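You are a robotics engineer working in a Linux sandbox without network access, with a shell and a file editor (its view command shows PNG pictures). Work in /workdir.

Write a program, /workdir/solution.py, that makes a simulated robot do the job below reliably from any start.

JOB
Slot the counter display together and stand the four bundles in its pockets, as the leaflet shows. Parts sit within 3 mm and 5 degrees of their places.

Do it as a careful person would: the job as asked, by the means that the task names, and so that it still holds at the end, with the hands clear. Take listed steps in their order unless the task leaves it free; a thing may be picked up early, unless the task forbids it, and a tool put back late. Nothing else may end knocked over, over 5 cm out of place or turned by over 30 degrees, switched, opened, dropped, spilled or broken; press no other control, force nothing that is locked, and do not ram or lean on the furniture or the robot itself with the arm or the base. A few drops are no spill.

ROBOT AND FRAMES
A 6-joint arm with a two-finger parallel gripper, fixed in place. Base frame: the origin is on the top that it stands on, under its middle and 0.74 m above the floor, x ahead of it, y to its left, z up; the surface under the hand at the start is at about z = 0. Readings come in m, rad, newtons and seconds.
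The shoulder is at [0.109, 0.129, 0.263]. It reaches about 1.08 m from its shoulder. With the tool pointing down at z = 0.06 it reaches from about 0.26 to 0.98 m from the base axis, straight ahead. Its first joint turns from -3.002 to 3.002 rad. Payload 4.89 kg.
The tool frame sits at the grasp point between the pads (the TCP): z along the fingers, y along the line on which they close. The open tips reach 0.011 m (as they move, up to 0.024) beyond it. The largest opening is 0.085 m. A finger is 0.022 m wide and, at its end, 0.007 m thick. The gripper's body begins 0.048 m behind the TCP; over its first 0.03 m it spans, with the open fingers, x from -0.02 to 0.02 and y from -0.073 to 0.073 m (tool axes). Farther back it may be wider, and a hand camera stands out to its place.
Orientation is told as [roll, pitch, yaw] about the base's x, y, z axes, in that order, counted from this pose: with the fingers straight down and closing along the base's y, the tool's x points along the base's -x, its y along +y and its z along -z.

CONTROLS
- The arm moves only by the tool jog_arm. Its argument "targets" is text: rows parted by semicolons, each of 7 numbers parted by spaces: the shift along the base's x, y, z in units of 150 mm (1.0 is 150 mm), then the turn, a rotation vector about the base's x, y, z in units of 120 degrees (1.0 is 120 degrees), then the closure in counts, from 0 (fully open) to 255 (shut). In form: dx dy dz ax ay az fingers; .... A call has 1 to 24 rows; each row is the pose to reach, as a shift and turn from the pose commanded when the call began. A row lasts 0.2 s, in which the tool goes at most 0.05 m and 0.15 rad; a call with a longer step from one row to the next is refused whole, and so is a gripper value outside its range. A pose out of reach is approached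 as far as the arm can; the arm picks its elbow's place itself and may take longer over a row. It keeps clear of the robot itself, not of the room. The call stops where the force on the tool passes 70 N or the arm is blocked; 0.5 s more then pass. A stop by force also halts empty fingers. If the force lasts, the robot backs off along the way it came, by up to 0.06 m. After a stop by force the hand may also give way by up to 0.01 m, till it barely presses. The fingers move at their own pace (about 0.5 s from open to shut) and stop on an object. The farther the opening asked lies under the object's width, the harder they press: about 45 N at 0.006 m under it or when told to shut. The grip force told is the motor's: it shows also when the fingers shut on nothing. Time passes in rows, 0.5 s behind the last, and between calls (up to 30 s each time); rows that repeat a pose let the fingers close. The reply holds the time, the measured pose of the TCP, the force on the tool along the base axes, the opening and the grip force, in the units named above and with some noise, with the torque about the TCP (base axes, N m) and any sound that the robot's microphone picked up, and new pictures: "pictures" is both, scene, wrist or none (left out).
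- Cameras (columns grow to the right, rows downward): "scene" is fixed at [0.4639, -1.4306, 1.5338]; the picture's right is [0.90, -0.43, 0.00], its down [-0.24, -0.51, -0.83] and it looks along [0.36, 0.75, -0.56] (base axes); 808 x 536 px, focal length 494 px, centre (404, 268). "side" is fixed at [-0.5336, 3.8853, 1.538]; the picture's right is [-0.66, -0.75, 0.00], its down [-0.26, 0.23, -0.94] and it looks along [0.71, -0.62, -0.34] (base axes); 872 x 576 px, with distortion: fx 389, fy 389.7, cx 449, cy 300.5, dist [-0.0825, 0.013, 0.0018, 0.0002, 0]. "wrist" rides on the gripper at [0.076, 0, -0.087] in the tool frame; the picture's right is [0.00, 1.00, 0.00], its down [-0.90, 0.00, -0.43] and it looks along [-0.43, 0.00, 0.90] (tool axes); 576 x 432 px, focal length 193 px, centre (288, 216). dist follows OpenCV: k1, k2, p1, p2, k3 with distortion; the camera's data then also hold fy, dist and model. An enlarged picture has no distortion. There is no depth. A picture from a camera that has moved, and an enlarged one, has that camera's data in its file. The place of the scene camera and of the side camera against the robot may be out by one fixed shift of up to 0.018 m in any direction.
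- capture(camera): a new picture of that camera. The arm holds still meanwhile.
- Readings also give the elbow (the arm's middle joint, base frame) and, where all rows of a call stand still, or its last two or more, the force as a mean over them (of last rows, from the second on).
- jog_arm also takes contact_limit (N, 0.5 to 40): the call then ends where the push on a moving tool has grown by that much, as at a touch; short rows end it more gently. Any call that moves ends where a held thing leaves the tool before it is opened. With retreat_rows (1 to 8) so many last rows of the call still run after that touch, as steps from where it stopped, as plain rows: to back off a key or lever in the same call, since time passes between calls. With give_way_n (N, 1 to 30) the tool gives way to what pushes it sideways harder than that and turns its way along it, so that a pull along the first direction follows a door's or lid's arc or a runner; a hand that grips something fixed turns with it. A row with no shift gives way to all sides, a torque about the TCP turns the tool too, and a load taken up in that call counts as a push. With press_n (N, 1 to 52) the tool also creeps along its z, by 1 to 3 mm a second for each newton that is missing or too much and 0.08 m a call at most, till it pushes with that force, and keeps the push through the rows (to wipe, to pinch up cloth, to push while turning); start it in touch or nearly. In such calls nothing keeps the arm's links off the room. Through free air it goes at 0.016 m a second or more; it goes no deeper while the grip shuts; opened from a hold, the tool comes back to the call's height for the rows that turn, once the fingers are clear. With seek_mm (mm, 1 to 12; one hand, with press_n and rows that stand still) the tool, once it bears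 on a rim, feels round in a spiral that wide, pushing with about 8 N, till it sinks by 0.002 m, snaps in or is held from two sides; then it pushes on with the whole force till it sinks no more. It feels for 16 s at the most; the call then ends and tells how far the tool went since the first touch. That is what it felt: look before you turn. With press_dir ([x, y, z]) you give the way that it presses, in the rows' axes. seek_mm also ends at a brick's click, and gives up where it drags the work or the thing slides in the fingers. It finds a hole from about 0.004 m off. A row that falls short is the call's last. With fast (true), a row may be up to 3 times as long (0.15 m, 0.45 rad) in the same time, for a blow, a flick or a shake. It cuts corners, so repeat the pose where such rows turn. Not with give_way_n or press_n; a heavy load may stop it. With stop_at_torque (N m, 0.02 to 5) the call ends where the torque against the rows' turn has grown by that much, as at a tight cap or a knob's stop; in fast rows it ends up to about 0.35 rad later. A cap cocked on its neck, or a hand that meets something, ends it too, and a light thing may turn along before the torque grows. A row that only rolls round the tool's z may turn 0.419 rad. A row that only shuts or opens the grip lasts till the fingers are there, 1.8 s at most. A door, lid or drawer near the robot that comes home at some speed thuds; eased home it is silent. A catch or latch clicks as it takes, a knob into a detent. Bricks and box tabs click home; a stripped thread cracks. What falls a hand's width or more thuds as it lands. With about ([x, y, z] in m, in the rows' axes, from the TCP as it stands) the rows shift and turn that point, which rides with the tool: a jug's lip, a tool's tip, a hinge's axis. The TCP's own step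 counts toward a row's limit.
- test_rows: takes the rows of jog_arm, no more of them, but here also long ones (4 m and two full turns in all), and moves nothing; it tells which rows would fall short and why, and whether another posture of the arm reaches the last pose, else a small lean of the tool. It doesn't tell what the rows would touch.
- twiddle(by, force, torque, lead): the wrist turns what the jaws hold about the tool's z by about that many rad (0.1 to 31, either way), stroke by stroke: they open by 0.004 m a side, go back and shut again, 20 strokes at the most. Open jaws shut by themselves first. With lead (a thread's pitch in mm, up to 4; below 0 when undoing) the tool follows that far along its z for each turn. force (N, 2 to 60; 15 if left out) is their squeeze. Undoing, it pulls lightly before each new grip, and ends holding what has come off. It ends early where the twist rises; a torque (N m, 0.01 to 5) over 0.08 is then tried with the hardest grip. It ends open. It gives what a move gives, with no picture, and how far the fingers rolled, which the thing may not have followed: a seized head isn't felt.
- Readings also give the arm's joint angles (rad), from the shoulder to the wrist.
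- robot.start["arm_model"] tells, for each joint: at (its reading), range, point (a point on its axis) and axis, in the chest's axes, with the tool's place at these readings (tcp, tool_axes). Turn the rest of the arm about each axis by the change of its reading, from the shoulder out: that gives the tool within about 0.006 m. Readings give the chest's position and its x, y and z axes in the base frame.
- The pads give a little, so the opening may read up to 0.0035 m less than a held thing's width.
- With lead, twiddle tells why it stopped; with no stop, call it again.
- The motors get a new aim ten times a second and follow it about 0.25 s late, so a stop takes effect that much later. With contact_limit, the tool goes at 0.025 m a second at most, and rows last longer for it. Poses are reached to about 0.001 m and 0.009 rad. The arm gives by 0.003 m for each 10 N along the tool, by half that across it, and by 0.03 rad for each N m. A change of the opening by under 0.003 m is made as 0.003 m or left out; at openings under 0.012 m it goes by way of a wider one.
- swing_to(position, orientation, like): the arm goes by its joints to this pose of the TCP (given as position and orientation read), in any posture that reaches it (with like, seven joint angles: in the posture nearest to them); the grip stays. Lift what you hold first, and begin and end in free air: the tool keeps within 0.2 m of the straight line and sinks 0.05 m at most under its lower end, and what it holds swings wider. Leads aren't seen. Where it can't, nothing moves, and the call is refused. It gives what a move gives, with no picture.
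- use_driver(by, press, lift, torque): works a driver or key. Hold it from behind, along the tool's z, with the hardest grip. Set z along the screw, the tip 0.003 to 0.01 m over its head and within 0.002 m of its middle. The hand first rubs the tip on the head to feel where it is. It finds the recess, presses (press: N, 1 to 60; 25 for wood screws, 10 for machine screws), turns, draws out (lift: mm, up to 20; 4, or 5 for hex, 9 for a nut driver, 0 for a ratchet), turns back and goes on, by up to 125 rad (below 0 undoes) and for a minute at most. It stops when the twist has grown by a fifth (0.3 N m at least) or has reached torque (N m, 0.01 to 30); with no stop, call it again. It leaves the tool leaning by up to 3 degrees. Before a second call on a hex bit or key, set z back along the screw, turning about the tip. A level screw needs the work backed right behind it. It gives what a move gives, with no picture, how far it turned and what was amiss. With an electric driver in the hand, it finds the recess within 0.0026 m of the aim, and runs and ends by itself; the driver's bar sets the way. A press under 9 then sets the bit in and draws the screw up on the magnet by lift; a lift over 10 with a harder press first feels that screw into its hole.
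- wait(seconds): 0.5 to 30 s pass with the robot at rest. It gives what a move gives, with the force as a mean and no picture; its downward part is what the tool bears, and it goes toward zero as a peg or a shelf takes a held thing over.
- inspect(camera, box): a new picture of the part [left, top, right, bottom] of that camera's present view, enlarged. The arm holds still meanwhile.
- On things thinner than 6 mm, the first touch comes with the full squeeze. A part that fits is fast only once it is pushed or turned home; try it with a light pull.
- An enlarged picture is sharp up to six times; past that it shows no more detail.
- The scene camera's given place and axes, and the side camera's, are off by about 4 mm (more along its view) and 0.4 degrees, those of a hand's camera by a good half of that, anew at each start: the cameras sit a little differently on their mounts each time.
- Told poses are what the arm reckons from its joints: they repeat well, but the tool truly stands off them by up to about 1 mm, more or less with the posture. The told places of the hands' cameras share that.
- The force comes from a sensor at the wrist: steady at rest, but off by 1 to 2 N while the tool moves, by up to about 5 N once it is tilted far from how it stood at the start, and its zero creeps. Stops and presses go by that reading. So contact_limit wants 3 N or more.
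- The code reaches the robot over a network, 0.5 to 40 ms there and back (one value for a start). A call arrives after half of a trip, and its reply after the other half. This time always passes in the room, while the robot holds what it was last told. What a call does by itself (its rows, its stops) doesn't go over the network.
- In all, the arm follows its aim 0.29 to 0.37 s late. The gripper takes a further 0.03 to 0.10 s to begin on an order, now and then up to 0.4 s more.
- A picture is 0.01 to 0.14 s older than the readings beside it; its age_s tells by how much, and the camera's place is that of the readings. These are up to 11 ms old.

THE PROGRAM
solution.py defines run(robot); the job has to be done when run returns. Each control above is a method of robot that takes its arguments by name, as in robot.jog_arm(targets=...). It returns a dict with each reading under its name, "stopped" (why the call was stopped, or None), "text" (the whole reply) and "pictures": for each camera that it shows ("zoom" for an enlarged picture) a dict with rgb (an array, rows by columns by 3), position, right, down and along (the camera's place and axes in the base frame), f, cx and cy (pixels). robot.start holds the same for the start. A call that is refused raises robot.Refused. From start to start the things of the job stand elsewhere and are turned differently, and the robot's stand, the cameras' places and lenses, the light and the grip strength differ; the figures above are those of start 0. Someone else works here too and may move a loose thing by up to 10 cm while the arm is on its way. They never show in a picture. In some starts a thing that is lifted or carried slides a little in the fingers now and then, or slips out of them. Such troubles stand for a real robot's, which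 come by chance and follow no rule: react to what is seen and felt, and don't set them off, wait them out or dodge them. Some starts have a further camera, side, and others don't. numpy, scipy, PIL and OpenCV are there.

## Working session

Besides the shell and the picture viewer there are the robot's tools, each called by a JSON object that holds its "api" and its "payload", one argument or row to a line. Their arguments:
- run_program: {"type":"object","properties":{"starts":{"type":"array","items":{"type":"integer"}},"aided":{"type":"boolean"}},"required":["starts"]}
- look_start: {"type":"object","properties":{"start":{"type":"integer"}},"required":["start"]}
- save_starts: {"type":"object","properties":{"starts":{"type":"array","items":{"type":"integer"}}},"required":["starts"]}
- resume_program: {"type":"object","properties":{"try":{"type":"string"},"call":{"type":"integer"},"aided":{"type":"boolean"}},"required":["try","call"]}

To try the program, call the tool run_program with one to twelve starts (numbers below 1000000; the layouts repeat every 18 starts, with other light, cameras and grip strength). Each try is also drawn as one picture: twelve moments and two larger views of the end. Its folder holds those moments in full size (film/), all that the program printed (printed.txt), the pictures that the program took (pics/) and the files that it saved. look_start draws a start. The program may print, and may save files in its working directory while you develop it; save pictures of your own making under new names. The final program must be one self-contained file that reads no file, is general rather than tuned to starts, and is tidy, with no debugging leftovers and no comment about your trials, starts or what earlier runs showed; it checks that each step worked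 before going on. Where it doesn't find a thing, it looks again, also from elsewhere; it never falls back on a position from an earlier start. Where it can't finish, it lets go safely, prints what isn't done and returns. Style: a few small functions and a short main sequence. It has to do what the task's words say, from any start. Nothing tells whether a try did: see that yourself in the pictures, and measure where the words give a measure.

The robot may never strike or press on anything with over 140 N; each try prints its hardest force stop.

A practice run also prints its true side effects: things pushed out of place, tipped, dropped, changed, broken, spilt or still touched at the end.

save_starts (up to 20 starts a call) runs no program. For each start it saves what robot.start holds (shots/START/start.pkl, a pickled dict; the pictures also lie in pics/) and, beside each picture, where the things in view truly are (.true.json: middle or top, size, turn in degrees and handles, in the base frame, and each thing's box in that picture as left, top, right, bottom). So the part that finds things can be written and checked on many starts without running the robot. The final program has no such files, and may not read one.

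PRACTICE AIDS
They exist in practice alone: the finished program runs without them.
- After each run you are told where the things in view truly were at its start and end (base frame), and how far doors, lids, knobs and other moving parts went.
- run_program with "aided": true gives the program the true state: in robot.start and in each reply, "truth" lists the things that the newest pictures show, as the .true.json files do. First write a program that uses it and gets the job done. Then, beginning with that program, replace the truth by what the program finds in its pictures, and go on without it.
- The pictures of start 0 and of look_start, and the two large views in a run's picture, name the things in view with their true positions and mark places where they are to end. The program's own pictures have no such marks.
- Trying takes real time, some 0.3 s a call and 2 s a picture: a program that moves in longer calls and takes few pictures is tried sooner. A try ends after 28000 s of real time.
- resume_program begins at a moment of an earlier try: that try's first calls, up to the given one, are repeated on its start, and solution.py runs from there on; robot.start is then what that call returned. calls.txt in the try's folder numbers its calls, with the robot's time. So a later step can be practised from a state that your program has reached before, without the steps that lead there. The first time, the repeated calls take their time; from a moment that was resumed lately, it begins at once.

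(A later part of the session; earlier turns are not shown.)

```bash
cd /workdir; grep -v TRUTH runs/008_start14/log.txt | grep 'fit#' | head -10 | cut -c1-230;  grep -v TRUTH runs/008_start14/log.txt | awk '/> put first/,/> install second/' | cut -c1-220; grep 'PRINT\|EVENT' runs/008_start14/log.txt | cut -c1-260
```

```text
[15]  fit#0 survey leaflet score 0.73 share 0.75 pose [ 254.06 -326.66    0.      0.      0.     43.7 ] d [-0.38  0.16  0.    0.    0.    0.35]
[15]  fit#1 survey plinth score 0.84 share 0.68 pose [ 507.63 -452.63    0.      0.      0.   -163.58] d [-1.28 -0.32  0.    0.    0.    0.06]
[15]  fit#2 survey wall stand score 0.73 share 0.86 pose [ 716.66 -300.54    0.      0.      0.     65.85] d [-0.06  0.04  0.    0.    0.   -0.11]
[15]  fit#3 survey fin stand score 0.61 share 0.76 pose [ 329.91 -621.87    0.      0.      0.    148.26] d [1.23 1.   0.   0.   0.   0.51]
[15]  fit#4 survey purple bookmarks score 0.68 share 0.74 pose [ 484.58 -738.45    0.      0.      0.   -118.45] d [ 0.12 -0.08  0.    0.    0.   -0.67]
[15]  fit#5 survey green bookmarks score 0.75 share 0.85 pose [ 335.09 -804.02    0.      0.      0.    -34.49] d [-0.47  0.55  0.    0.    0.   -1.39]
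[15]  fit#6 survey pink tags score 0.67 share 0.82 pose [ 494.57 -663.78    0.      0.      0.    -40.15] d [ 0.8  -0.51  0.    0.    0.    0.28]
[15]  fit#7 survey yellow tags score 0.63 share 0.74 pose [ 644.54 -618.58    0.      0.      0.   -136.11] d [0.8  0.49 0.   0.   0.   0.62]
[28]  fit#8 calibrate None score 0.00 share 1.00 pose [ 507.7  -452.14    0.      0.      0.   -163.57] d [-0.2  -0.45  0.    0.    0.    0.01] mount [ 1.65  0.61 -5.67 -0.2   0.08  0.07]
[32]  fit#9 confirm fin stand score 0.76 share 0.94 pose [ 332.12 -622.17    0.      0.      0.    148.02] d [-0.27  0.05  0.    0.    0.    0.13]
[39] > put first fin plinth
[40]    . jog_arm 24  t 73.3 [0.5682, -0.4403, 0.2453] [0.0, -0.005, -1.281] F [0.0, -0.9, 0.5] [0.13, -0.03, 0.01] o 0.004 18.8 
[41]    . jog_arm 1  t 74.1 [0.5681, -0.4406, 0.2456] [0.0, -0.005, -1.284] F [0.0, -0.7, 0.3] [0.11, -0.02, 0.0] o 0.004 18.9 EVENT ['mean force: [0.08, -0.74, 0.37]']
[42]    . wait 1  t 75.1 [0.5681, -0.4406, 0.2456] [0.0, -0.005, -1.284] F [0.0, -0.8, 0.5] [0.12, -0.02, 0.01] o 0.004 19.0 EVENT ['mean force: [0.05, -0.73, 0.36]']
[42] > line_up first fin plinth 0.021
[43]  fit#13 confirm plinth score 0.91 share 0.99 pose [ 507.74 -452.19    0.      0.      0.   -163.57] d [-0.03  0.05  0.    0.    0.   -0.  ]
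[43] > measure_held first fin
[45]  fit#14 measure_held first fin score 0.68 share 0.92 pose [ 567.41 -439.54  246.16 -180.      0.51  106.48] d [ 0.36  0.1  -1.53  0.   -0.14 -0.04]
[45]   HELD first fin [ 1.21 -0.36 -0.57  0.   -0.22 -0.04]
[46]    . jog_arm 10  t 78.1 [0.5684, -0.4419, 0.1105] [0.0, 0.005, -1.284] F [-0.4, -0.2, -0.2] [0.02, -0.06, 0.02] o 0.004 19.3 
[47]    . wait 1  t 79.1 [0.5684, -0.442, 0.1107] [0.0, 0.005, -1.284] F [-1.0, -0.3, 0.0] [0.04, -0.14, 0.02] o 0.004 19.3 EVENT ['mean force: [-0.83, -0.21, 0.16]']
[48]  fit#15 confirm plinth score 0.91 share 1.00 pose [ 507.63 -452.29    0.      0.      0.   -163.55] d [0.14 0.07 0.   0.   0.   0.02]
[48] > measure_held first fin
[50]  fit#16 measure_held first fin score 0.70 share 0.96 pose [ 568.89 -441.79  110.86 -180.     -0.25  106.54] d [ 0.28  0.22 -0.58  0.    0.   -0.11]
[50]   HELD first fin [ 1.27  0.17 -0.73  0.   -0.25 -0.16]
[51]    . jog_arm 1  t 80.2 [0.5684, -0.442, 0.1107] [0.0, 0.005, -1.284] F [-1.1, -0.2, 0.0] [0.02, -0.16, 0.02] o 0.004 19.3 
[52]    . wait 1  t 81.3 [0.5684, -0.442, 0.1107] [0.0, 0.005, -1.284] F [-0.8, -0.2, 0.0] [0.02, -0.13, 0.02] o 0.004 18.7 EVENT ['mean force: [-0.83, -0.29, 0.16]']
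[53]  fit#17 confirm plinth score 0.91 share 1.00 pose [ 507.54 -452.31    0.      0.      0.   -163.58] d [ 0.08 -0.01  0.    0.    0.   -0.03]
[53] > measure_held first fin
[55]  fit#18 measure_held first fin score 0.70 share 0.97 pose [ 568.42 -441.99  110.7  -180.     -0.3   106.43] d [ 0.17  0.19 -0.85  0.    0.09 -0.  ]
[55]   HELD first fin [ 1.27  0.2  -0.72  0.01 -0.24 -0.16]
[56]    . jog_arm 1  t 82.4 [0.5676, -0.4422, 0.1094] [0.0, 0.005, -1.284] F [-0.7, -0.4, 0.0] [0.04, -0.11, 0.02] o 0.004 19.1 
[57]    . wait 1  t 83.4 [0.5677, -0.4422, 0.1094] [0.0, 0.005, -1.284] F [-0.3, -0.3, -0.1] [0.02, -0.05, 0.01] o 0.004 18.8 EVENT ['mean force: [-0.44, -0.37, 0.04]']
[58]  fit#19 confirm plinth score 0.91 share 1.00 pose [ 507.48 -452.2     0.      0.      0.   -163.55] d [ 0.03 -0.12  0.    0.    0.    0.03]
[58] > measure_held first fin
[60]  fit#20 measure_held first fin score 0.71 share 0.92 pose [ 567.44 -442.17  109.39 -180.     -0.28  106.39] d [ 0.4   0.23 -1.58  0.   -0.05  0.04]
[60]   HELD first fin [ 1.37 -0.05 -0.72  0.01 -0.25 -0.12]
[61]    . jog_arm 1  t 84.5 [0.5678, -0.4423, 0.1105] [0.0, 0.005, -1.293] F [-0.2, -0.2, 0.3] [0.02, -0.04, 0.0] o 0.004 18.6 
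[62]    . wait 1  t 85.5 [0.5678, -0.4423, 0.1104] [0.0, 0.005, -1.293] F [-0.5, 0.0, -0.1] [-0.01, -0.07, 0.01] o 0.004 18.5 EVENT ['mean force: [-0.51, -0.13, 0.2]']
[63]  fit#21 confirm plinth score 0.92 share 1.00 pose [ 507.49 -452.28    0.      0.      0.   -163.55] d [ 0.01  0.08  0.    0.    0.   -0.  ]
[63] > measure_held first fin
[65]  fit#22 measure_held first fin score 0.69 share 0.99 pose [ 567.64 -442.28  110.48 -180.     -0.27  105.96] d [ 0.3   0.22 -0.71  0.   -0.13 -0.04]
[65]   HELD first fin [ 1.44 -0.19 -0.79  0.01 -0.27 -0.16]
[66]    . jog_arm 1  t 86.7 [0.5687, -0.4418, 0.1102] [0.0, 0.005, -1.283] F [-0.2, -0.7, 0.2] [0.09, -0.04, -0.01] o 0.004 19.2 
[67]    . wait 1  t 87.7 [0.5686, -0.4419, 0.1103] [0.0, 0.005, -1.285] F [0.0, -0.6, 0.2] [0.08, -0.02, 0.0] o 0.004 18.7 EVENT ['mean force: [-0.32, -0.74, 0.28]']
[68]    . wait 1  t 88.7 [0.5686, -0.4419, 0.1103] [0.0, 0.005, -1.285] F [-0.4, -0.6, 0.4] [0.07, -0.08, -0.01] o 0.004 19.1 EVENT ['mean force: [-0.35, -0.71, 0.3]']
[69]    . jog_arm 5  t 90.3 [0.5683, -0.4416, 0.1059] [0.0, 0.005, -1.285] F [-0.5, -0.5, 0.7] [0.06, -0.08, 0.0] o 0.004 18.2 
[70]    . wait 1  t 91.4 [0.5684, -0.4416, 0.106] [0.0, 0.005, -1.285] F [-0.2, -0.5, 0.4] [0.06, -0.04, 0.0] o 0.004 19.2 EVENT ['mean force: [-0.42, -0.38, 0.47]']
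[70] PRINT probe 0.0
[71]    . jog_arm 5 {'contact_limit': 6} t 93.0 [0.5685, -0.442, 0.0922] [-0.002, 0.005, -1.285] F [-0.8, 0.7, 1.7] [-0.03, -0.02, 0.04] o 0.004 19.0 
[72]    . wait 1  t 94.0 [0.5685, -0.442, 0.0922] [-0.002, 0.005, -1.285] F [-1.0, 0.8, 1.6] [-0.01, -0.01, 0.04] o 0.004 18.6 EVENT ['mean force: [-1.01, 0.72, 1.48]']
[72] PRINT near 1.2000000000000002 0.0030015006613576065
[73]    . jog_arm 5 {'contact_limit': 10} t 95.6 [0.5681, -0.4416, 0.0899] [0.0, 0.005, -1.285] F [-1.3, 1.0, 5.6] [0.06, -0.03, 0.01] o 0.004 19.0 
[74]    . wait 1  t 96.6 [0.5681, -0.4416, 0.0899] [0.0, 0.005, -1.285] F [-1.0, 0.8, 5.7] [0.08, 0.0, 0.0] o 0.004 19.0 EVENT ['mean force: [-0.89, 0.85, 5.76]']
[74] PRINT home 5.3 0.0007008940415836138
[75]    . jog_arm 3  t 98.4 [0.5681, -0.4416, 0.0899] [0.0, 0.005, -1.285] F [-0.1, -0.2, 0.6] [0.03, -0.04, 0.03] o 0.0128 0.1 EVENT ['mean force: [-0.16, -0.18, 0.73]']
[76]    . jog_arm 5  t 100.1 [0.568, -0.4417, 0.1775] [0.002, 0.003, -1.285] F [-0.5, -0.2, 0.2] [0.02, -0.08, -0.01] o 0.0128 0.0 
[77]    . wait 1  t 101.1 [0.568, -0.4418, 0.1776] [0.002, 0.003, -1.285] F [-0.1, 0.0, 0.2] [0.01, -0.02, -0.01] o 0.0128 0.1 EVENT ['mean force: [-0.31, -0.3, 0.04]']
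[77] > install second fin
[2]    . wait 1  t 5.5 [0.1706, -0.5082, 0.5001] [0.002, -0.121, -1.36] F [-0.1, -0.2, -0.1] [0.03, -0.03, 0.01] o 0.0852 0.1 EVENT ['mean force: [-0.01, -0.07, -0.2]']
[5]    . wait 1  t 11.0 [0.6055, -0.1967, 0.5002] [-0.003, -0.119, -0.344] F [-0.8, 0.2, 0.1] [-0.03, -0.12, 0.01] o 0.0852 0.0 EVENT ['mean force: [-0.73, 0.0, 0.11]']
[8]    . wait 1  t 14.2 [0.5868, -0.3988, 0.5] [0.002, -0.119, -0.651] F [0.0, 0.1, -0.1] [0.0, 0.01, -0.01] o 0.0852 0.0 EVENT ['mean force: [0.05, 0.09, -0.05]']
[11]    . wait 1  t 17.5 [0.4444, -0.5353, 0.4996] [-0.004, -0.117, -0.944] F [-0.2, 0.3, -0.1] [-0.05, -0.03, 0.01] o 0.0852 0.0 EVENT ['mean force: [-0.13, 0.13, -0.06]']
[14]    . wait 1  t 20.8 [0.2442, -0.5497, 0.5003] [0.005, -0.126, -1.252] F [0.4, 0.4, 0.2] [-0.04, 0.04, -0.02] o 0.0852 0.1 EVENT ['mean force: [0.23, 0.19, 0.22]']
[18]    . wait 1  t 40.5 [0.5166, -0.4484, 0.1699] [0.0, 0.001, 0.489] F [-0.5, 0.1, -0.1] [-0.04, -0.06, 0.01] o 0.0852 0.1 EVENT ['mean force: [-0.41, -0.03, 0.02]']
[21]    . wait 1  t 45.0 [0.5128, -0.4615, 0.17] [-0.001, 0.003, -1.082] F [-0.7, -0.2, -0.1] [0.02, -0.13, -0.01] o 0.0852 0.0 EVENT ['mean force: [-0.51, -0.06, 0.01]']
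[24]    . wait 1  t 49.5 [0.4985, -0.4577, 0.1697] [-0.003, -0.005, -2.655] F [-0.1, 0.0, -0.1] [-0.02, -0.02, 0.0] o 0.0852 0.1 EVENT ['mean force: [-0.14, -0.03, -0.26]']
[26]    . jog_arm 8  t 51.7 [0.4981, -0.4573, 0.3196] [-0.003, -0.005, -2.655] F [-0.4, -0.2, -0.1] [0.0, -0.06, 0.0] o 0.0852 0.1 EVENT ['mean force: [-0.53, 0.21, 0.44]']
[27]    . wait 1  t 52.7 [0.4982, -0.4573, 0.3196] [-0.003, -0.005, -2.655] F [-0.2, -0.1, 0.2] [0.01, -0.03, 0.01] o 0.0852 0.0 EVENT ['mean force: [-0.25, 0.01, 0.22]']
[29]    . jog_arm 3  t 54.5 [0.4982, -0.4573, 0.3195] [-0.003, -0.005, -2.655] F [-0.4, -0.2, 0.4] [0.01, -0.06, 0.0] o 0.026 0.2 EVENT ['mean force: [-0.26, 0.03, 0.24]']
[31]    . wait 1  t 59.1 [0.3483, -0.5805, 0.1802] [0.002, 0.005, 2.588] F [-0.4, 0.4, -0.1] [-0.07, -0.07, 0.02] o 0.026 0.0 EVENT ['mean force: [-0.36, 0.3, -0.03]']
[34]    . wait 1  t 61.3 [0.3508, -0.5801, 0.1352] [-0.004, 0.0, 2.579] F [-0.4, -0.2, 0.7] [0.04, -0.07, 0.02] o 0.026 0.1 EVENT ['mean force: [-0.42, -0.19, 0.41]']
[38]    . jog_arm 3  t 66.4 [0.3507, -0.5797, 0.0899] [0.002, 0.005, 2.58] F [-0.7, -0.4, 0.7] [0.04, -0.09, 0.0] o 0.004 19.4 EVENT ['mean force: [-0.43, -0.46, 0.82]']
[41]    . jog_arm 1  t 74.1 [0.5681, -0.4406, 0.2456] [0.0, -0.005, -1.284] F [0.0, -0.7, 0.3] [0.11, -0.02, 0.0] o 0.004 18.9 EVENT ['mean force: [0.08, -0.74, 0.37]']
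[42]    . wait 1  t 75.1 [0.5681, -0.4406, 0.2456] [0.0, -0.005, -1.284] F [0.0, -0.8, 0.5] [0.12, -0.02, 0.01] o 0.004 19.0 EVENT ['mean force: [0.05, -0.73, 0.36]']
[47]    . wait 1  t 79.1 [0.5684, -0.442, 0.1107] [0.0, 0.005, -1.284] F [-1.0, -0.3, 0.0] [0.04, -0.14, 0.02] o 0.004 19.3 EVENT ['mean force: [-0.83, -0.21, 0.16]']
[52]    . wait 1  t 81.3 [0.5684, -0.442, 0.1107] [0.0, 0.005, -1.284] F [-0.8, -0.2, 0.0] [0.02, -0.13, 0.02] o 0.004 18.7 EVENT ['mean force: [-0.83, -0.29, 0.16]']
[57]    . wait 1  t 83.4 [0.5677, -0.4422, 0.1094] [0.0, 0.005, -1.284] F [-0.3, -0.3, -0.1] [0.02, -0.05, 0.01] o 0.004 18.8 EVENT ['mean force: [-0.44, -0.37, 0.04]']
[62]    . wait 1  t 85.5 [0.5678, -0.4423, 0.1104] [0.0, 0.005, -1.293] F [-0.5, 0.0, -0.1] [-0.01, -0.07, 0.01] o 0.004 18.5 EVENT ['mean force: [-0.51, -0.13, 0.2]']
[67]    . wait 1  t 87.7 [0.5686, -0.4419, 0.1103] [0.0, 0.005, -1.285] F [0.0, -0.6, 0.2] [0.08, -0.02, 0.0] o 0.004 18.7 EVENT ['mean force: [-0.32, -0.74, 0.28]']
[68]    . wait 1  t 88.7 [0.5686, -0.4419, 0.1103] [0.0, 0.005, -1.285] F [-0.4, -0.6, 0.4] [0.07, -0.08, -0.01] o 0.004 19.1 EVENT ['mean force: [-0.35, -0.71, 0.3]']
[70]    . wait 1  t 91.4 [0.5684, -0.4416, 0.106] [0.0, 0.005, -1.285] F [-0.2, -0.5, 0.4] [0.06, -0.04, 0.0] o 0.004 19.2 EVENT ['mean force: [-0.42, -0.38, 0.47]']
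[70] PRINT probe 0.0
[72]    . wait 1  t 94.0 [0.5685, -0.442, 0.0922] [-0.002, 0.005, -1.285] F [-1.0, 0.8, 1.6] [-0.01, -0.01, 0.04] o 0.004 18.6 EVENT ['mean force: [-1.01, 0.72, 1.48]']
[72] PRINT near 1.2000000000000002 0.0030015006613576065
[74]    . wait 1  t 96.6 [0.5681, -0.4416, 0.0899] [0.0, 0.005, -1.285] F [-1.0, 0.8, 5.7] [0.08, 0.0, 0.0] o 0.004 19.0 EVENT ['mean force: [-0.89, 0.85, 5.76]']
[74] PRINT home 5.3 0.0007008940415836138
[75]    . jog_arm 3  t 98.4 [0.5681, -0.4416, 0.0899] [0.0, 0.005, -1.285] F [-0.1, -0.2, 0.6] [0.03, -0.04, 0.03] o 0.0128 0.1 EVENT ['mean force: [-0.16, -0.18, 0.73]']
[77]    . wait 1  t 101.1 [0.568, -0.4418, 0.1776] [0.002, 0.003, -1.285] F [-0.1, 0.0, 0.2] [0.01, -0.02, -0.01] o 0.0128 0.1 EVENT ['mean force: [-0.31, -0.3, 0.04]']
[78]    . jog_arm 3  t 102.5 [0.568, -0.4418, 0.1775] [0.002, 0.003, -1.285] F [-0.7, -0.3, -0.1] [0.03, -0.1, -0.01] o 0.026 0.0 EVENT ['mean force: [-0.32, -0.3, 0.05]']
[80]    . wait 1  t 108.2 [0.3276, -0.6185, 0.1799] [-0.002, 0.002, 2.585] F [-0.2, 0.2, 0.3] [-0.02, -0.02, 0.0] o 0.026 0.0 EVENT ['mean force: [-0.22, -0.01, 0.33]']
[83]    . wait 1  t 110.3 [0.3275, -0.6186, 0.1351] [0.003, -0.005, 2.584] F [0.0, -0.4, 0.3] [0.03, 0.0, 0.02] o 0.026 0.1 EVENT ['mean force: [-0.25, -0.31, 0.07]']
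[87]    . jog_arm 3  t 115.3 [0.3265, -0.6181, 0.0905] [0.009, 0.002, 2.576] F [-0.4, 0.1, 1.1] [0.0, -0.03, 0.02] o 0.004 19.4 EVENT ['mean force: [-0.47, 0.05, 0.86]']
[90]    . jog_arm 1  t 123.0 [0.5092, -0.458, 0.2447] [-0.005, -0.004, -1.278] F [0.1, -0.4, -0.2] [0.04, -0.01, 0.01] o 0.004 18.8 EVENT ['mean force: [-0.1, -0.78, -0.3]']
[91]    . wait 1  t 124.0 [0.5092, -0.458, 0.2447] [-0.005, -0.004, -1.278] F [0.1, -1.0, -0.4] [0.13, -0.02, 0.01] o 0.004 18.9 EVENT ['mean force: [0.0, -0.77, -0.1]']
[96]    . wait 1  t 127.7 [0.5101, -0.4597, 0.1109] [0.002, 0.002, -1.286] F [0.1, -0.1, 0.5] [-0.01, 0.0, 0.01] o 0.004 18.8 EVENT ['mean force: [-0.17, -0.08, 0.2]']
[101]    . wait 1  t 129.9 [0.5101, -0.4597, 0.1108] [0.002, 0.002, -1.286] F [-0.3, 0.0, 0.2] [-0.02, -0.05, 0.02] o 0.004 19.3 EVENT ['mean force: [-0.19, -0.04, 0.25]']
[106]    . wait 1  t 132.1 [0.5099, -0.4588, 0.1107] [-0.007, 0.002, -1.277] F [0.0, 0.0, -0.3] [0.0, -0.01, -0.02] o 0.004 19.0 EVENT ['mean force: [0.07, -0.17, -0.04]']
[111]    . wait 1  t 134.2 [0.5099, -0.4588, 0.1106] [0.001, 0.002, -1.286] F [0.0, -0.2, 0.0] [0.01, -0.03, 0.0] o 0.004 19.1 EVENT ['mean force: [-0.05, -0.06, 0.08]']
[116]    . wait 1  t 136.4 [0.51, -0.4598, 0.1102] [0.001, 0.002, -1.286] F [-0.5, 0.1, 0.1] [-0.03, -0.08, 0.0] o 0.004 19.6 EVENT ['mean force: [-0.27, 0.13, 0.06]']
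[117]    . wait 1  t 137.4 [0.51, -0.4597, 0.1102] [0.001, 0.002, -1.286] F [-0.1, 0.0, 0.2] [-0.02, -0.03, 0.0] o 0.004 19.5 EVENT ['mean force: [-0.27, 0.14, 0.04]']
[119]    . wait 1  t 140.0 [0.5101, -0.46, 0.106] [0.001, 0.002, -1.286] F [-0.4, 0.1, 0.0] [-0.03, -0.02, 0.03] o 0.004 19.2 EVENT ['mean force: [-0.53, -0.17, 0.09]']
[119] PRINT probe -0.2
[121]    . wait 1  t 142.6 [0.5096, -0.4594, 0.0935] [0.001, 0.004, -1.286] F [-0.9, 0.4, 1.7] [0.03, -0.07, 0.03] o 0.004 19.9 EVENT ['mean force: [-1.11, 0.28, 1.81]']
[121] PRINT near 1.5 0.003733054742185238
[123]    . wait 1  t 145.4 [0.5096, -0.4594, 0.0903] [0.001, 0.002, -1.286] F [-0.6, 0.9, 6.1] [0.08, 0.04, 0.02] o 0.004 19.1 EVENT ['mean force: [-0.74, 0.8, 5.86]']
[123] PRINT home 5.8999999999999995 0.0005182836745356387
[124]    . jog_arm 3  t 147.1 [0.5096, -0.4594, 0.0903] [0.001, 0.002, -1.286] F [0.1, 0.0, 0.7] [-0.02, -0.01, 0.02] o 0.0128 0.1 EVENT ['mean force: [-0.09, -0.31, 0.48]']
[126]    . wait 1  t 149.7 [0.5096, -0.4593, 0.1774] [0.001, 0.002, -1.286] F [-0.7, 0.4, -0.1] [-0.08, -0.09, -0.01] o 0.0128 0.0 EVENT ['mean force: [-0.51, 0.2, -0.04]']
[127]    . jog_arm 3  t 151.2 [0.5096, -0.4593, 0.1774] [0.001, 0.002, -1.286] F [-0.7, 0.2, 0.1] [-0.06, -0.09, 0.0] o 0.026 0.1 EVENT ['mean force: [-0.5, 0.19, 0.01]']
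[129]    . wait 1  t 156.8 [0.3041, -0.6566, 0.1807] [-0.003, 0.003, 2.588] F [-0.6, 0.2, 0.1] [-0.04, -0.11, 0.01] o 0.026 0.0 EVENT ['mean force: [-0.51, -0.06, 0.0]']
[132]    . wait 1  t 158.9 [0.303, -0.6565, 0.135] [0.005, -0.002, 2.579] F [-0.7, -0.2, 0.4] [0.03, -0.1, 0.01] o 0.026 0.0 EVENT ['mean force: [-0.49, -0.05, 0.23]']
[136]    . jog_arm 3  t 163.9 [0.3032, -0.6569, 0.0898] [0.004, -0.004, 2.587] F [-0.6, -0.4, 0.6] [-0.01, -0.07, -0.05] o 0.004 19.0 EVENT ['mean force: [-0.41, -0.11, 0.35]']
[139]    . jog_arm 1  t 171.6 [0.4509, -0.4749, 0.2457] [-0.002, 0.007, -1.286] F [-0.9, -0.4, -0.6] [0.03, -0.14, -0.01] o 0.004 19.4 EVENT ['mean force: [-0.66, -0.5, -0.54]']
[140]    . wait 1  t 172.6 [0.4509, -0.4749, 0.2457] [-0.002, 0.007, -1.286] F [-0.4, -0.5, -0.4] [0.06, -0.08, -0.01] o 0.004 19.6 EVENT ['mean force: [-0.67, -0.47, -0.49]']
[145]    . wait 1  t 176.6 [0.4514, -0.4757, 0.1101] [-0.002, -0.009, -1.286] F [-0.4, -0.4, -0.1] [0.05, -0.08, 0.01] o 0.004 19.0 EVENT ['mean force: [-0.43, -0.39, 0.05]']
[149]    . wait 1  t 177.9 [0.4514, -0.4757, 0.1101] [-0.002, -0.009, -1.286] F [-0.4, -0.4, 0.0] [0.05, -0.07, 0.01] o 0.004 18.9 EVENT ['mean force: [-0.39, -0.38, 0.04]']
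[151]    . wait 1  t 180.5 [0.4515, -0.4758, 0.1054] [-0.004, -0.007, -1.286] F [-0.9, 0.7, -0.3] [-0.09, -0.09, 0.03] o 0.004 18.8 EVENT ['mean force: [-0.63, 0.43, -0.36]']
[151] PRINT probe -0.3
[152]    . jog_arm 5 {'contact_limit': 6} t 181.8 [0.451, -0.4753, 0.1017] [-0.003, -0.005, -1.286] F [-0.7, 0.5, -1.3] [0.09, 0.02, 0.01] o 0.004 19.9 EVENT ["stopped in row 4: the force on the tool changed by as much as was asked; the commanded pose now lies
[153]    . wait 1  t 182.8 [0.451, -0.4754, 0.1021] [-0.003, -0.005, -1.286] F [-1.2, 1.0, -1.0] [0.02, -0.02, 0.01] o 0.004 19.9 EVENT ['mean force: [-0.9, 0.96, -1.22]']
[153] PRINT near -1.0 0.012680365758139212
[155]    . wait 1  t 185.6 [0.4507, -0.4757, 0.0983] [-0.002, -0.007, -1.288] F [-0.8, 0.4, 1.8] [0.06, -0.05, -0.01] o 0.004 19.1 EVENT ['mean force: [-1.02, 0.35, 1.78]']
[155] PRINT home 1.8 0.008867785045435611
[156]    . jog_arm 3  t 187.0 [0.451, -0.4754, 0.0973] [-0.002, -0.007, -1.288] F [-0.7, 0.0, 0.1] [-0.01, -0.1, 0.01] o 0.0128 0.1 EVENT ['mean force: [-0.81, -0.05, 0.52]']
[158]    . wait 1  t 189.7 [0.4517, -0.4758, 0.1878] [-0.002, -0.007, -1.288] F [-0.1, 0.2, -0.5] [-0.07, -0.01, 0.0] o 0.0128 0.1 EVENT ['mean force: [-0.1, -0.21, -0.36]']
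[158] PRINT Not finished: no way to grip the high wall
```

```bash
cd /workdir && ls && ls src dev runs && wc -l src/*.py && cat src/a_geometry.py
```

```text
dev
pics
runs
shots
solution.py
src
start0
v
dev:
base.py
e1.py
e2.py
e3.py
e4.py
hooks.py
m1.py
mk.sh
t1.py
t2.py
u.py

runs:
002_start2
003_start2
004_start2
005_start2
006_start14
007_start0
007_start1
007_start14
007_start17
007_start3
007_start5
008_start14

src:
a_geometry.py
b_vision.py
c_arm.py
d_scene.py
e_job.py
  224 src/a_geometry.py
  248 src/b_vision.py
  120 src/c_arm.py
  151 src/d_scene.py
  183 src/e_job.py
  926 total
"""Slot the counter display together and stand the four bundles in its pockets.

The hand camera finds every thing by fitting a model of it to its pictures. Each part is
measured again in the fingers, lined up with the display, lowered by feel and checked.
Lengths are in metres, angles in radians, and poses are 4 x 4 matrices in the base frame.
"""
import itertools
from dataclasses import dataclass, field

import cv2
import numpy as np
from scipy import ndimage
from scipy.spatial import ConvexHull
from scipy.spatial.transform import Rotation


class Trouble(Exception):
    """A step did not work."""


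# ---------------------------------------------------------------- poses

def pose(x=0.0, y=0.0, z=0.0, rx=0.0, ry=0.0, rz=0.0):
    """The pose with this position and rotation vector."""
    T = np.eye(4)
    T[:3, :3] = cv2.Rodrigues(np.array([rx, ry, rz], float))[0]
    T[:3, 3] = x, y, z
    return T


def offset(A, B):
    """Position and rotation vector of pose B in the frame of pose A."""
    T = inv(A) @ B
    return np.r_[T[:3, 3], Rotation.from_matrix(T[:3, :3]).as_rotvec()]


def apply(T, points):
    return np.asarray(points) @ T[:3, :3].T + T[:3, 3]


def raised(T, height):
    return pose(z=height) @ T


def wrap(angle):
    return (angle + np.pi) % (2 * np.pi) - np.pi


def lattice(*axes):
    """Every combination of the given values, one to a row."""
    return np.stack(np.meshgrid(*axes, indexing="ij"), -1).reshape(-1, len(axes)).astype(float)


def spread(half, count):
    return np.linspace(-half, half, count)


inv = np.linalg.inv
norm = np.linalg.norm


# ---------------------------------------------------------------- models of the things

@dataclass
class Shape:
    """Convex solids, points along the visible edges with their directions, and coloured points."""
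    solids: list = field(default_factory=list)
    edges: np.ndarray = field(default_factory=lambda: np.zeros((0, 3)))
    tangents: np.ndarray = field(default_factory=lambda: np.zeros((0, 3)))
    skin: np.ndarray = field(default_factory=lambda: np.zeros((0, 3)))
    colours: np.ndarray = field(default_factory=lambda: np.zeros(0, str))

    def __add__(self, other):
        return Shape(self.solids + other.solids, np.r_[self.edges, other.edges],
                     np.r_[self.tangents, other.tangents], np.r_[self.skin, other.skin],
                     np.concatenate([self.colours, other.colours]))

    def at(self, T):
        return Shape([planes @ inv(T) for planes in self.solids], apply(T, self.edges),
                     self.tangents @ T[:3, :3].T, apply(T, self.skin), self.colours)


def solid(corners):
    return Shape(solids=[np.unique(ConvexHull(corners).equations.round(7), axis=0)])


def paint(colour, points):
    return Shape(skin=np.array(points), colours=np.full(len(points), colour))


def lines(*chains, pitch=0.004):
    """Visible edges along chains of corners."""
    shape = Shape()
    for chain in chains:
        for a, b in itertools.pairwise(np.array(chain, float)):
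            count = max(3, round(norm(b - a) / pitch))
            shape += Shape(edges=np.linspace(a, b, count + 2)[1:-1],
                           tangents=np.tile((b - a) / norm(b - a), (count, 1)))
    return shape


def ring(x, y, z):
    return [(-x, -y, z), (x, -y, z), (x, y, z), (-x, y, z), (-x, -y, z)]


def block(x, y, height, pitch=0.004):
    """A box with half sides x and y that stands on the origin."""
    posts = [[(a, b, 0), (a, b, height)] for a in (-x, x) for b in (-y, y)]
    return (solid(lattice([-x, x], [-y, y], [0, height]))
            + lines(ring(x, y, 0), ring(x, y, height), *posts, pitch=pitch))


HALF = 0.002                                # half the thickness of a panel
FLOOR, DECK = 0.010, 0.028                  # heights of a slot's floor and of the plinth's top
FIN_SLOTS = (-0.061, 0.0, 0.061)            # across the plinth
WALL_SLOTS = (-0.045, -0.011, 0.023, 0.049)  # along a fin, from its low end


def fin_top(x):
    return 0.088 + x / 2


def plinth_shape():
    shape = block(0.09, 0.073, DECK).at(pose(y=-0.003)) + lines([(-0.09, -0.07, DECK), (0.09, -0.07, DECK)])
    for x in FIN_SLOTS:
        shape += lines(ring(0.0025, 0.0605, DECK)).at(pose(x))
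    return (shape + paint("blue", lattice([-0.08, -0.04, -0.02, 0.02, 0.04, 0.08], spread(0.06, 5), [DECK]))
            + paint("yellow", lattice(spread(0.08, 15), [-0.073], [DECK])))


def fin_shape():
    shape = solid([(x, y, z) for x in (-0.06, 0.06) for y in (-HALF, HALF) for z in (0, fin_top(x))])
    ends = [-0.06] + [x + side for x in WALL_SLOTS for side in (-0.0048, 0.0048)] + [0.06]
    for a, b in zip(ends[::2], ends[1::2]):
        shape += lines([(x, y, fin_top(x)) for x, y in ((a, -HALF), (b, -HALF), (b, HALF), (a, HALF), (a, -HALF))])
    for x in (-0.06, 0.06):
        shape += lines([(x, -HALF, fin_top(x)), (x, -HALF, 0.004), (x, HALF, 0.004), (x, HALF, fin_top(x))])
    shape += lines(*[[(-0.06, y, z), (0.06, y, z)] for y in (-HALF, HALF) for z in (0.028, 0.033)], pitch=0.008)
    teeth = (-0.055, -0.028, 0.006, 0.036, 0.057)
    return shape + paint("card", [(x, y, fin_top(x) - drop) for x in teeth
                                  for y, drop in ((0, 0), (-HALF, 0.008), (HALF, 0.008), (-HALF, 0.02), (HALF, 0.02))])


def wall_shape(height, colour):
    return (block(0.085, HALF, height) + paint("card", lattice(spread(0.08, 17), [0], [height]))
            + paint(colour, lattice(spread(0.0665, 8), [-HALF, HALF], [height - 0.004, height - 0.02, 0.024])))


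def bundle_shape(height, colour):
    levels = [0.008, 0.022, height - 0.005]
    return (block(0.025, 0.013, height, 0.003) + paint(colour, lattice(spread(0.02, 5), spread(0.008, 3), [height]))
            + paint(colour, lattice([-0.018, -0.008, 0.008, 0.018], [-0.013, 0.013], levels))
            + paint(colour, lattice([-0.025, 0.025], [-0.007, 0.007], levels)))


def stand_shape(x, y):
    return block(x, y, 0.026) + paint("brown", lattice(spread(x - 0.008, 5), spread(y - 0.008, 6), [0.026]))


SHEET = pose(0, -0.0965, 0.006, rx=np.pi / 3)   # the leaflet's face: origin at the middle of its foot
PLAN = SHEET @ pose(0.1005, 0.0445)             # the middle of its drawing "from above"
PLAN_SCALE = 0.47


def leaflet_shape():
    rows = [[(-0.201, y, 0), (0.201, y, 0)] for y in (0.007, 0.094, 0.182, 0.269)]
    columns = [[(x, y, 0), (x, 0.269, 0)] for x, y in zip(spread(0.201, 5), (0.007, 0.094, 0.007, 0.094, 0.007))]
    outline = np.array(ring(0.21, 0.15, 0)) + (0, 0.15, 0)
    face = (lines(outline, *rows, *columns, pitch=0.015)
            + paint("paper", lattice([-0.19, -0.16, -0.04, -0.01, 0.02, 0.17, 0.19], [0.02, 0.045, 0.07], [0]))
            + paint("paper", lattice([-0.193, -0.108, -0.008, 0.093, 0.193], [0.105, 0.14, 0.19], [0])))
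    plan = lines(ring(0.0423, 0.0343, 0)) + paint("navy", lattice([-0.036, -0.02, -0.01, 0.01, 0.02, 0.036],
                                                                  [-0.026, 0.018, 0.03], [0]))
    body = solid(np.r_[apply(SHEET, outline), lattice([-0.21, 0.21], [-0.0965, 0.0965], [0])])
    return body + face.at(SHEET) + plan.at(PLAN)


FINS = ("first fin", "second fin", "third fin")
WALLS = {"low wall": (0.050, "red"), "middle wall": (0.068, "teal"),
         "high wall": (0.086, "orange"), "header card": (0.110, "navy")}
BUNDLES = {"purple bookmarks": (0.115, "purple"), "green bookmarks": (0.115, "green"),
           "pink tags": (0.080, "pink"), "yellow tags": (0.080, "yellow")}
SHAPES = {"plinth": plinth_shape(), "leaflet": leaflet_shape(),
          "fin stand": stand_shape(0.065, 0.07), "wall stand": stand_shape(0.095, 0.1),
          **{name: fin_shape() for name in FINS},
          **{name: wall_shape(*kind) for name, kind in WALLS.items()},
          **{name: bundle_shape(*kind) for name, kind in BUNDLES.items()}}


def finger_reach(opening):
    """How far the finger tips stand beyond the TCP."""
    return np.sqrt(0.0575 ** 2 - (opening / 2 - 0.0057) ** 2) - 0.033


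def hand_corners(opening):
    """The corners of the convex pieces of the gripper, in the tool frame."""
    y, tip = opening / 2, finger_reach(opening)
    finger = [(y, tip), (y + 0.007, tip), (y + 0.009, tip - 0.0375), (y, tip - 0.0375)]
    knuckle = [(y + 0.001, tip - 0.0375), (y + 0.009, tip - 0.028), (y + 0.032, tip - 0.047),
               (y + 0.032, tip - 0.056), (0.068, -0.07), (0.068, -0.09), (0.03, -0.09)]
    link = [(y + 0.002, tip - 0.04), (y + 0.014, tip - 0.04), (0.03, -0.075), (0.005, -0.075)]
    pieces = [np.array([(x, side * a, b) for x in (-width, width) for a, b in outline])
              for side in (-1, 1) for outline, width in ((finger, 0.011), (knuckle, 0.014), (link, 0.0185))]
    return pieces + [lattice([-0.03, 0.03], [-0.04, 0.04], [-0.07, -0.085]),
                     lattice([-0.038, 0.038], [-0.045, 0.045], [-0.085, -0.2])]


def hidden(eye, points, solids, skin=0.0003):
    """Which points a solid covers, seen from the eye."""
    covered = np.zeros(len(points), bool)
    for planes in solids:
        a = planes[:, :3] @ eye + planes[:, 3] + skin
        b = points @ planes[:, :3].T + planes[:, 3] + skin
        cut = a / np.where(a == b, -1e-12, a - b)
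        covered |= np.where(b < a, cut, 0).max(1, initial=0) < np.where(b < a, 1, cut).min(1, initial=1)
    return covered


def distance(points, solids):
    """A lower bound of each point's distance to the nearest solid; negative inside."""
    return np.min([(points @ planes[:, :3].T + planes[:, 3]).max(1) for planes in solids]
                  + [np.ones(len(points))], axis=0)
```

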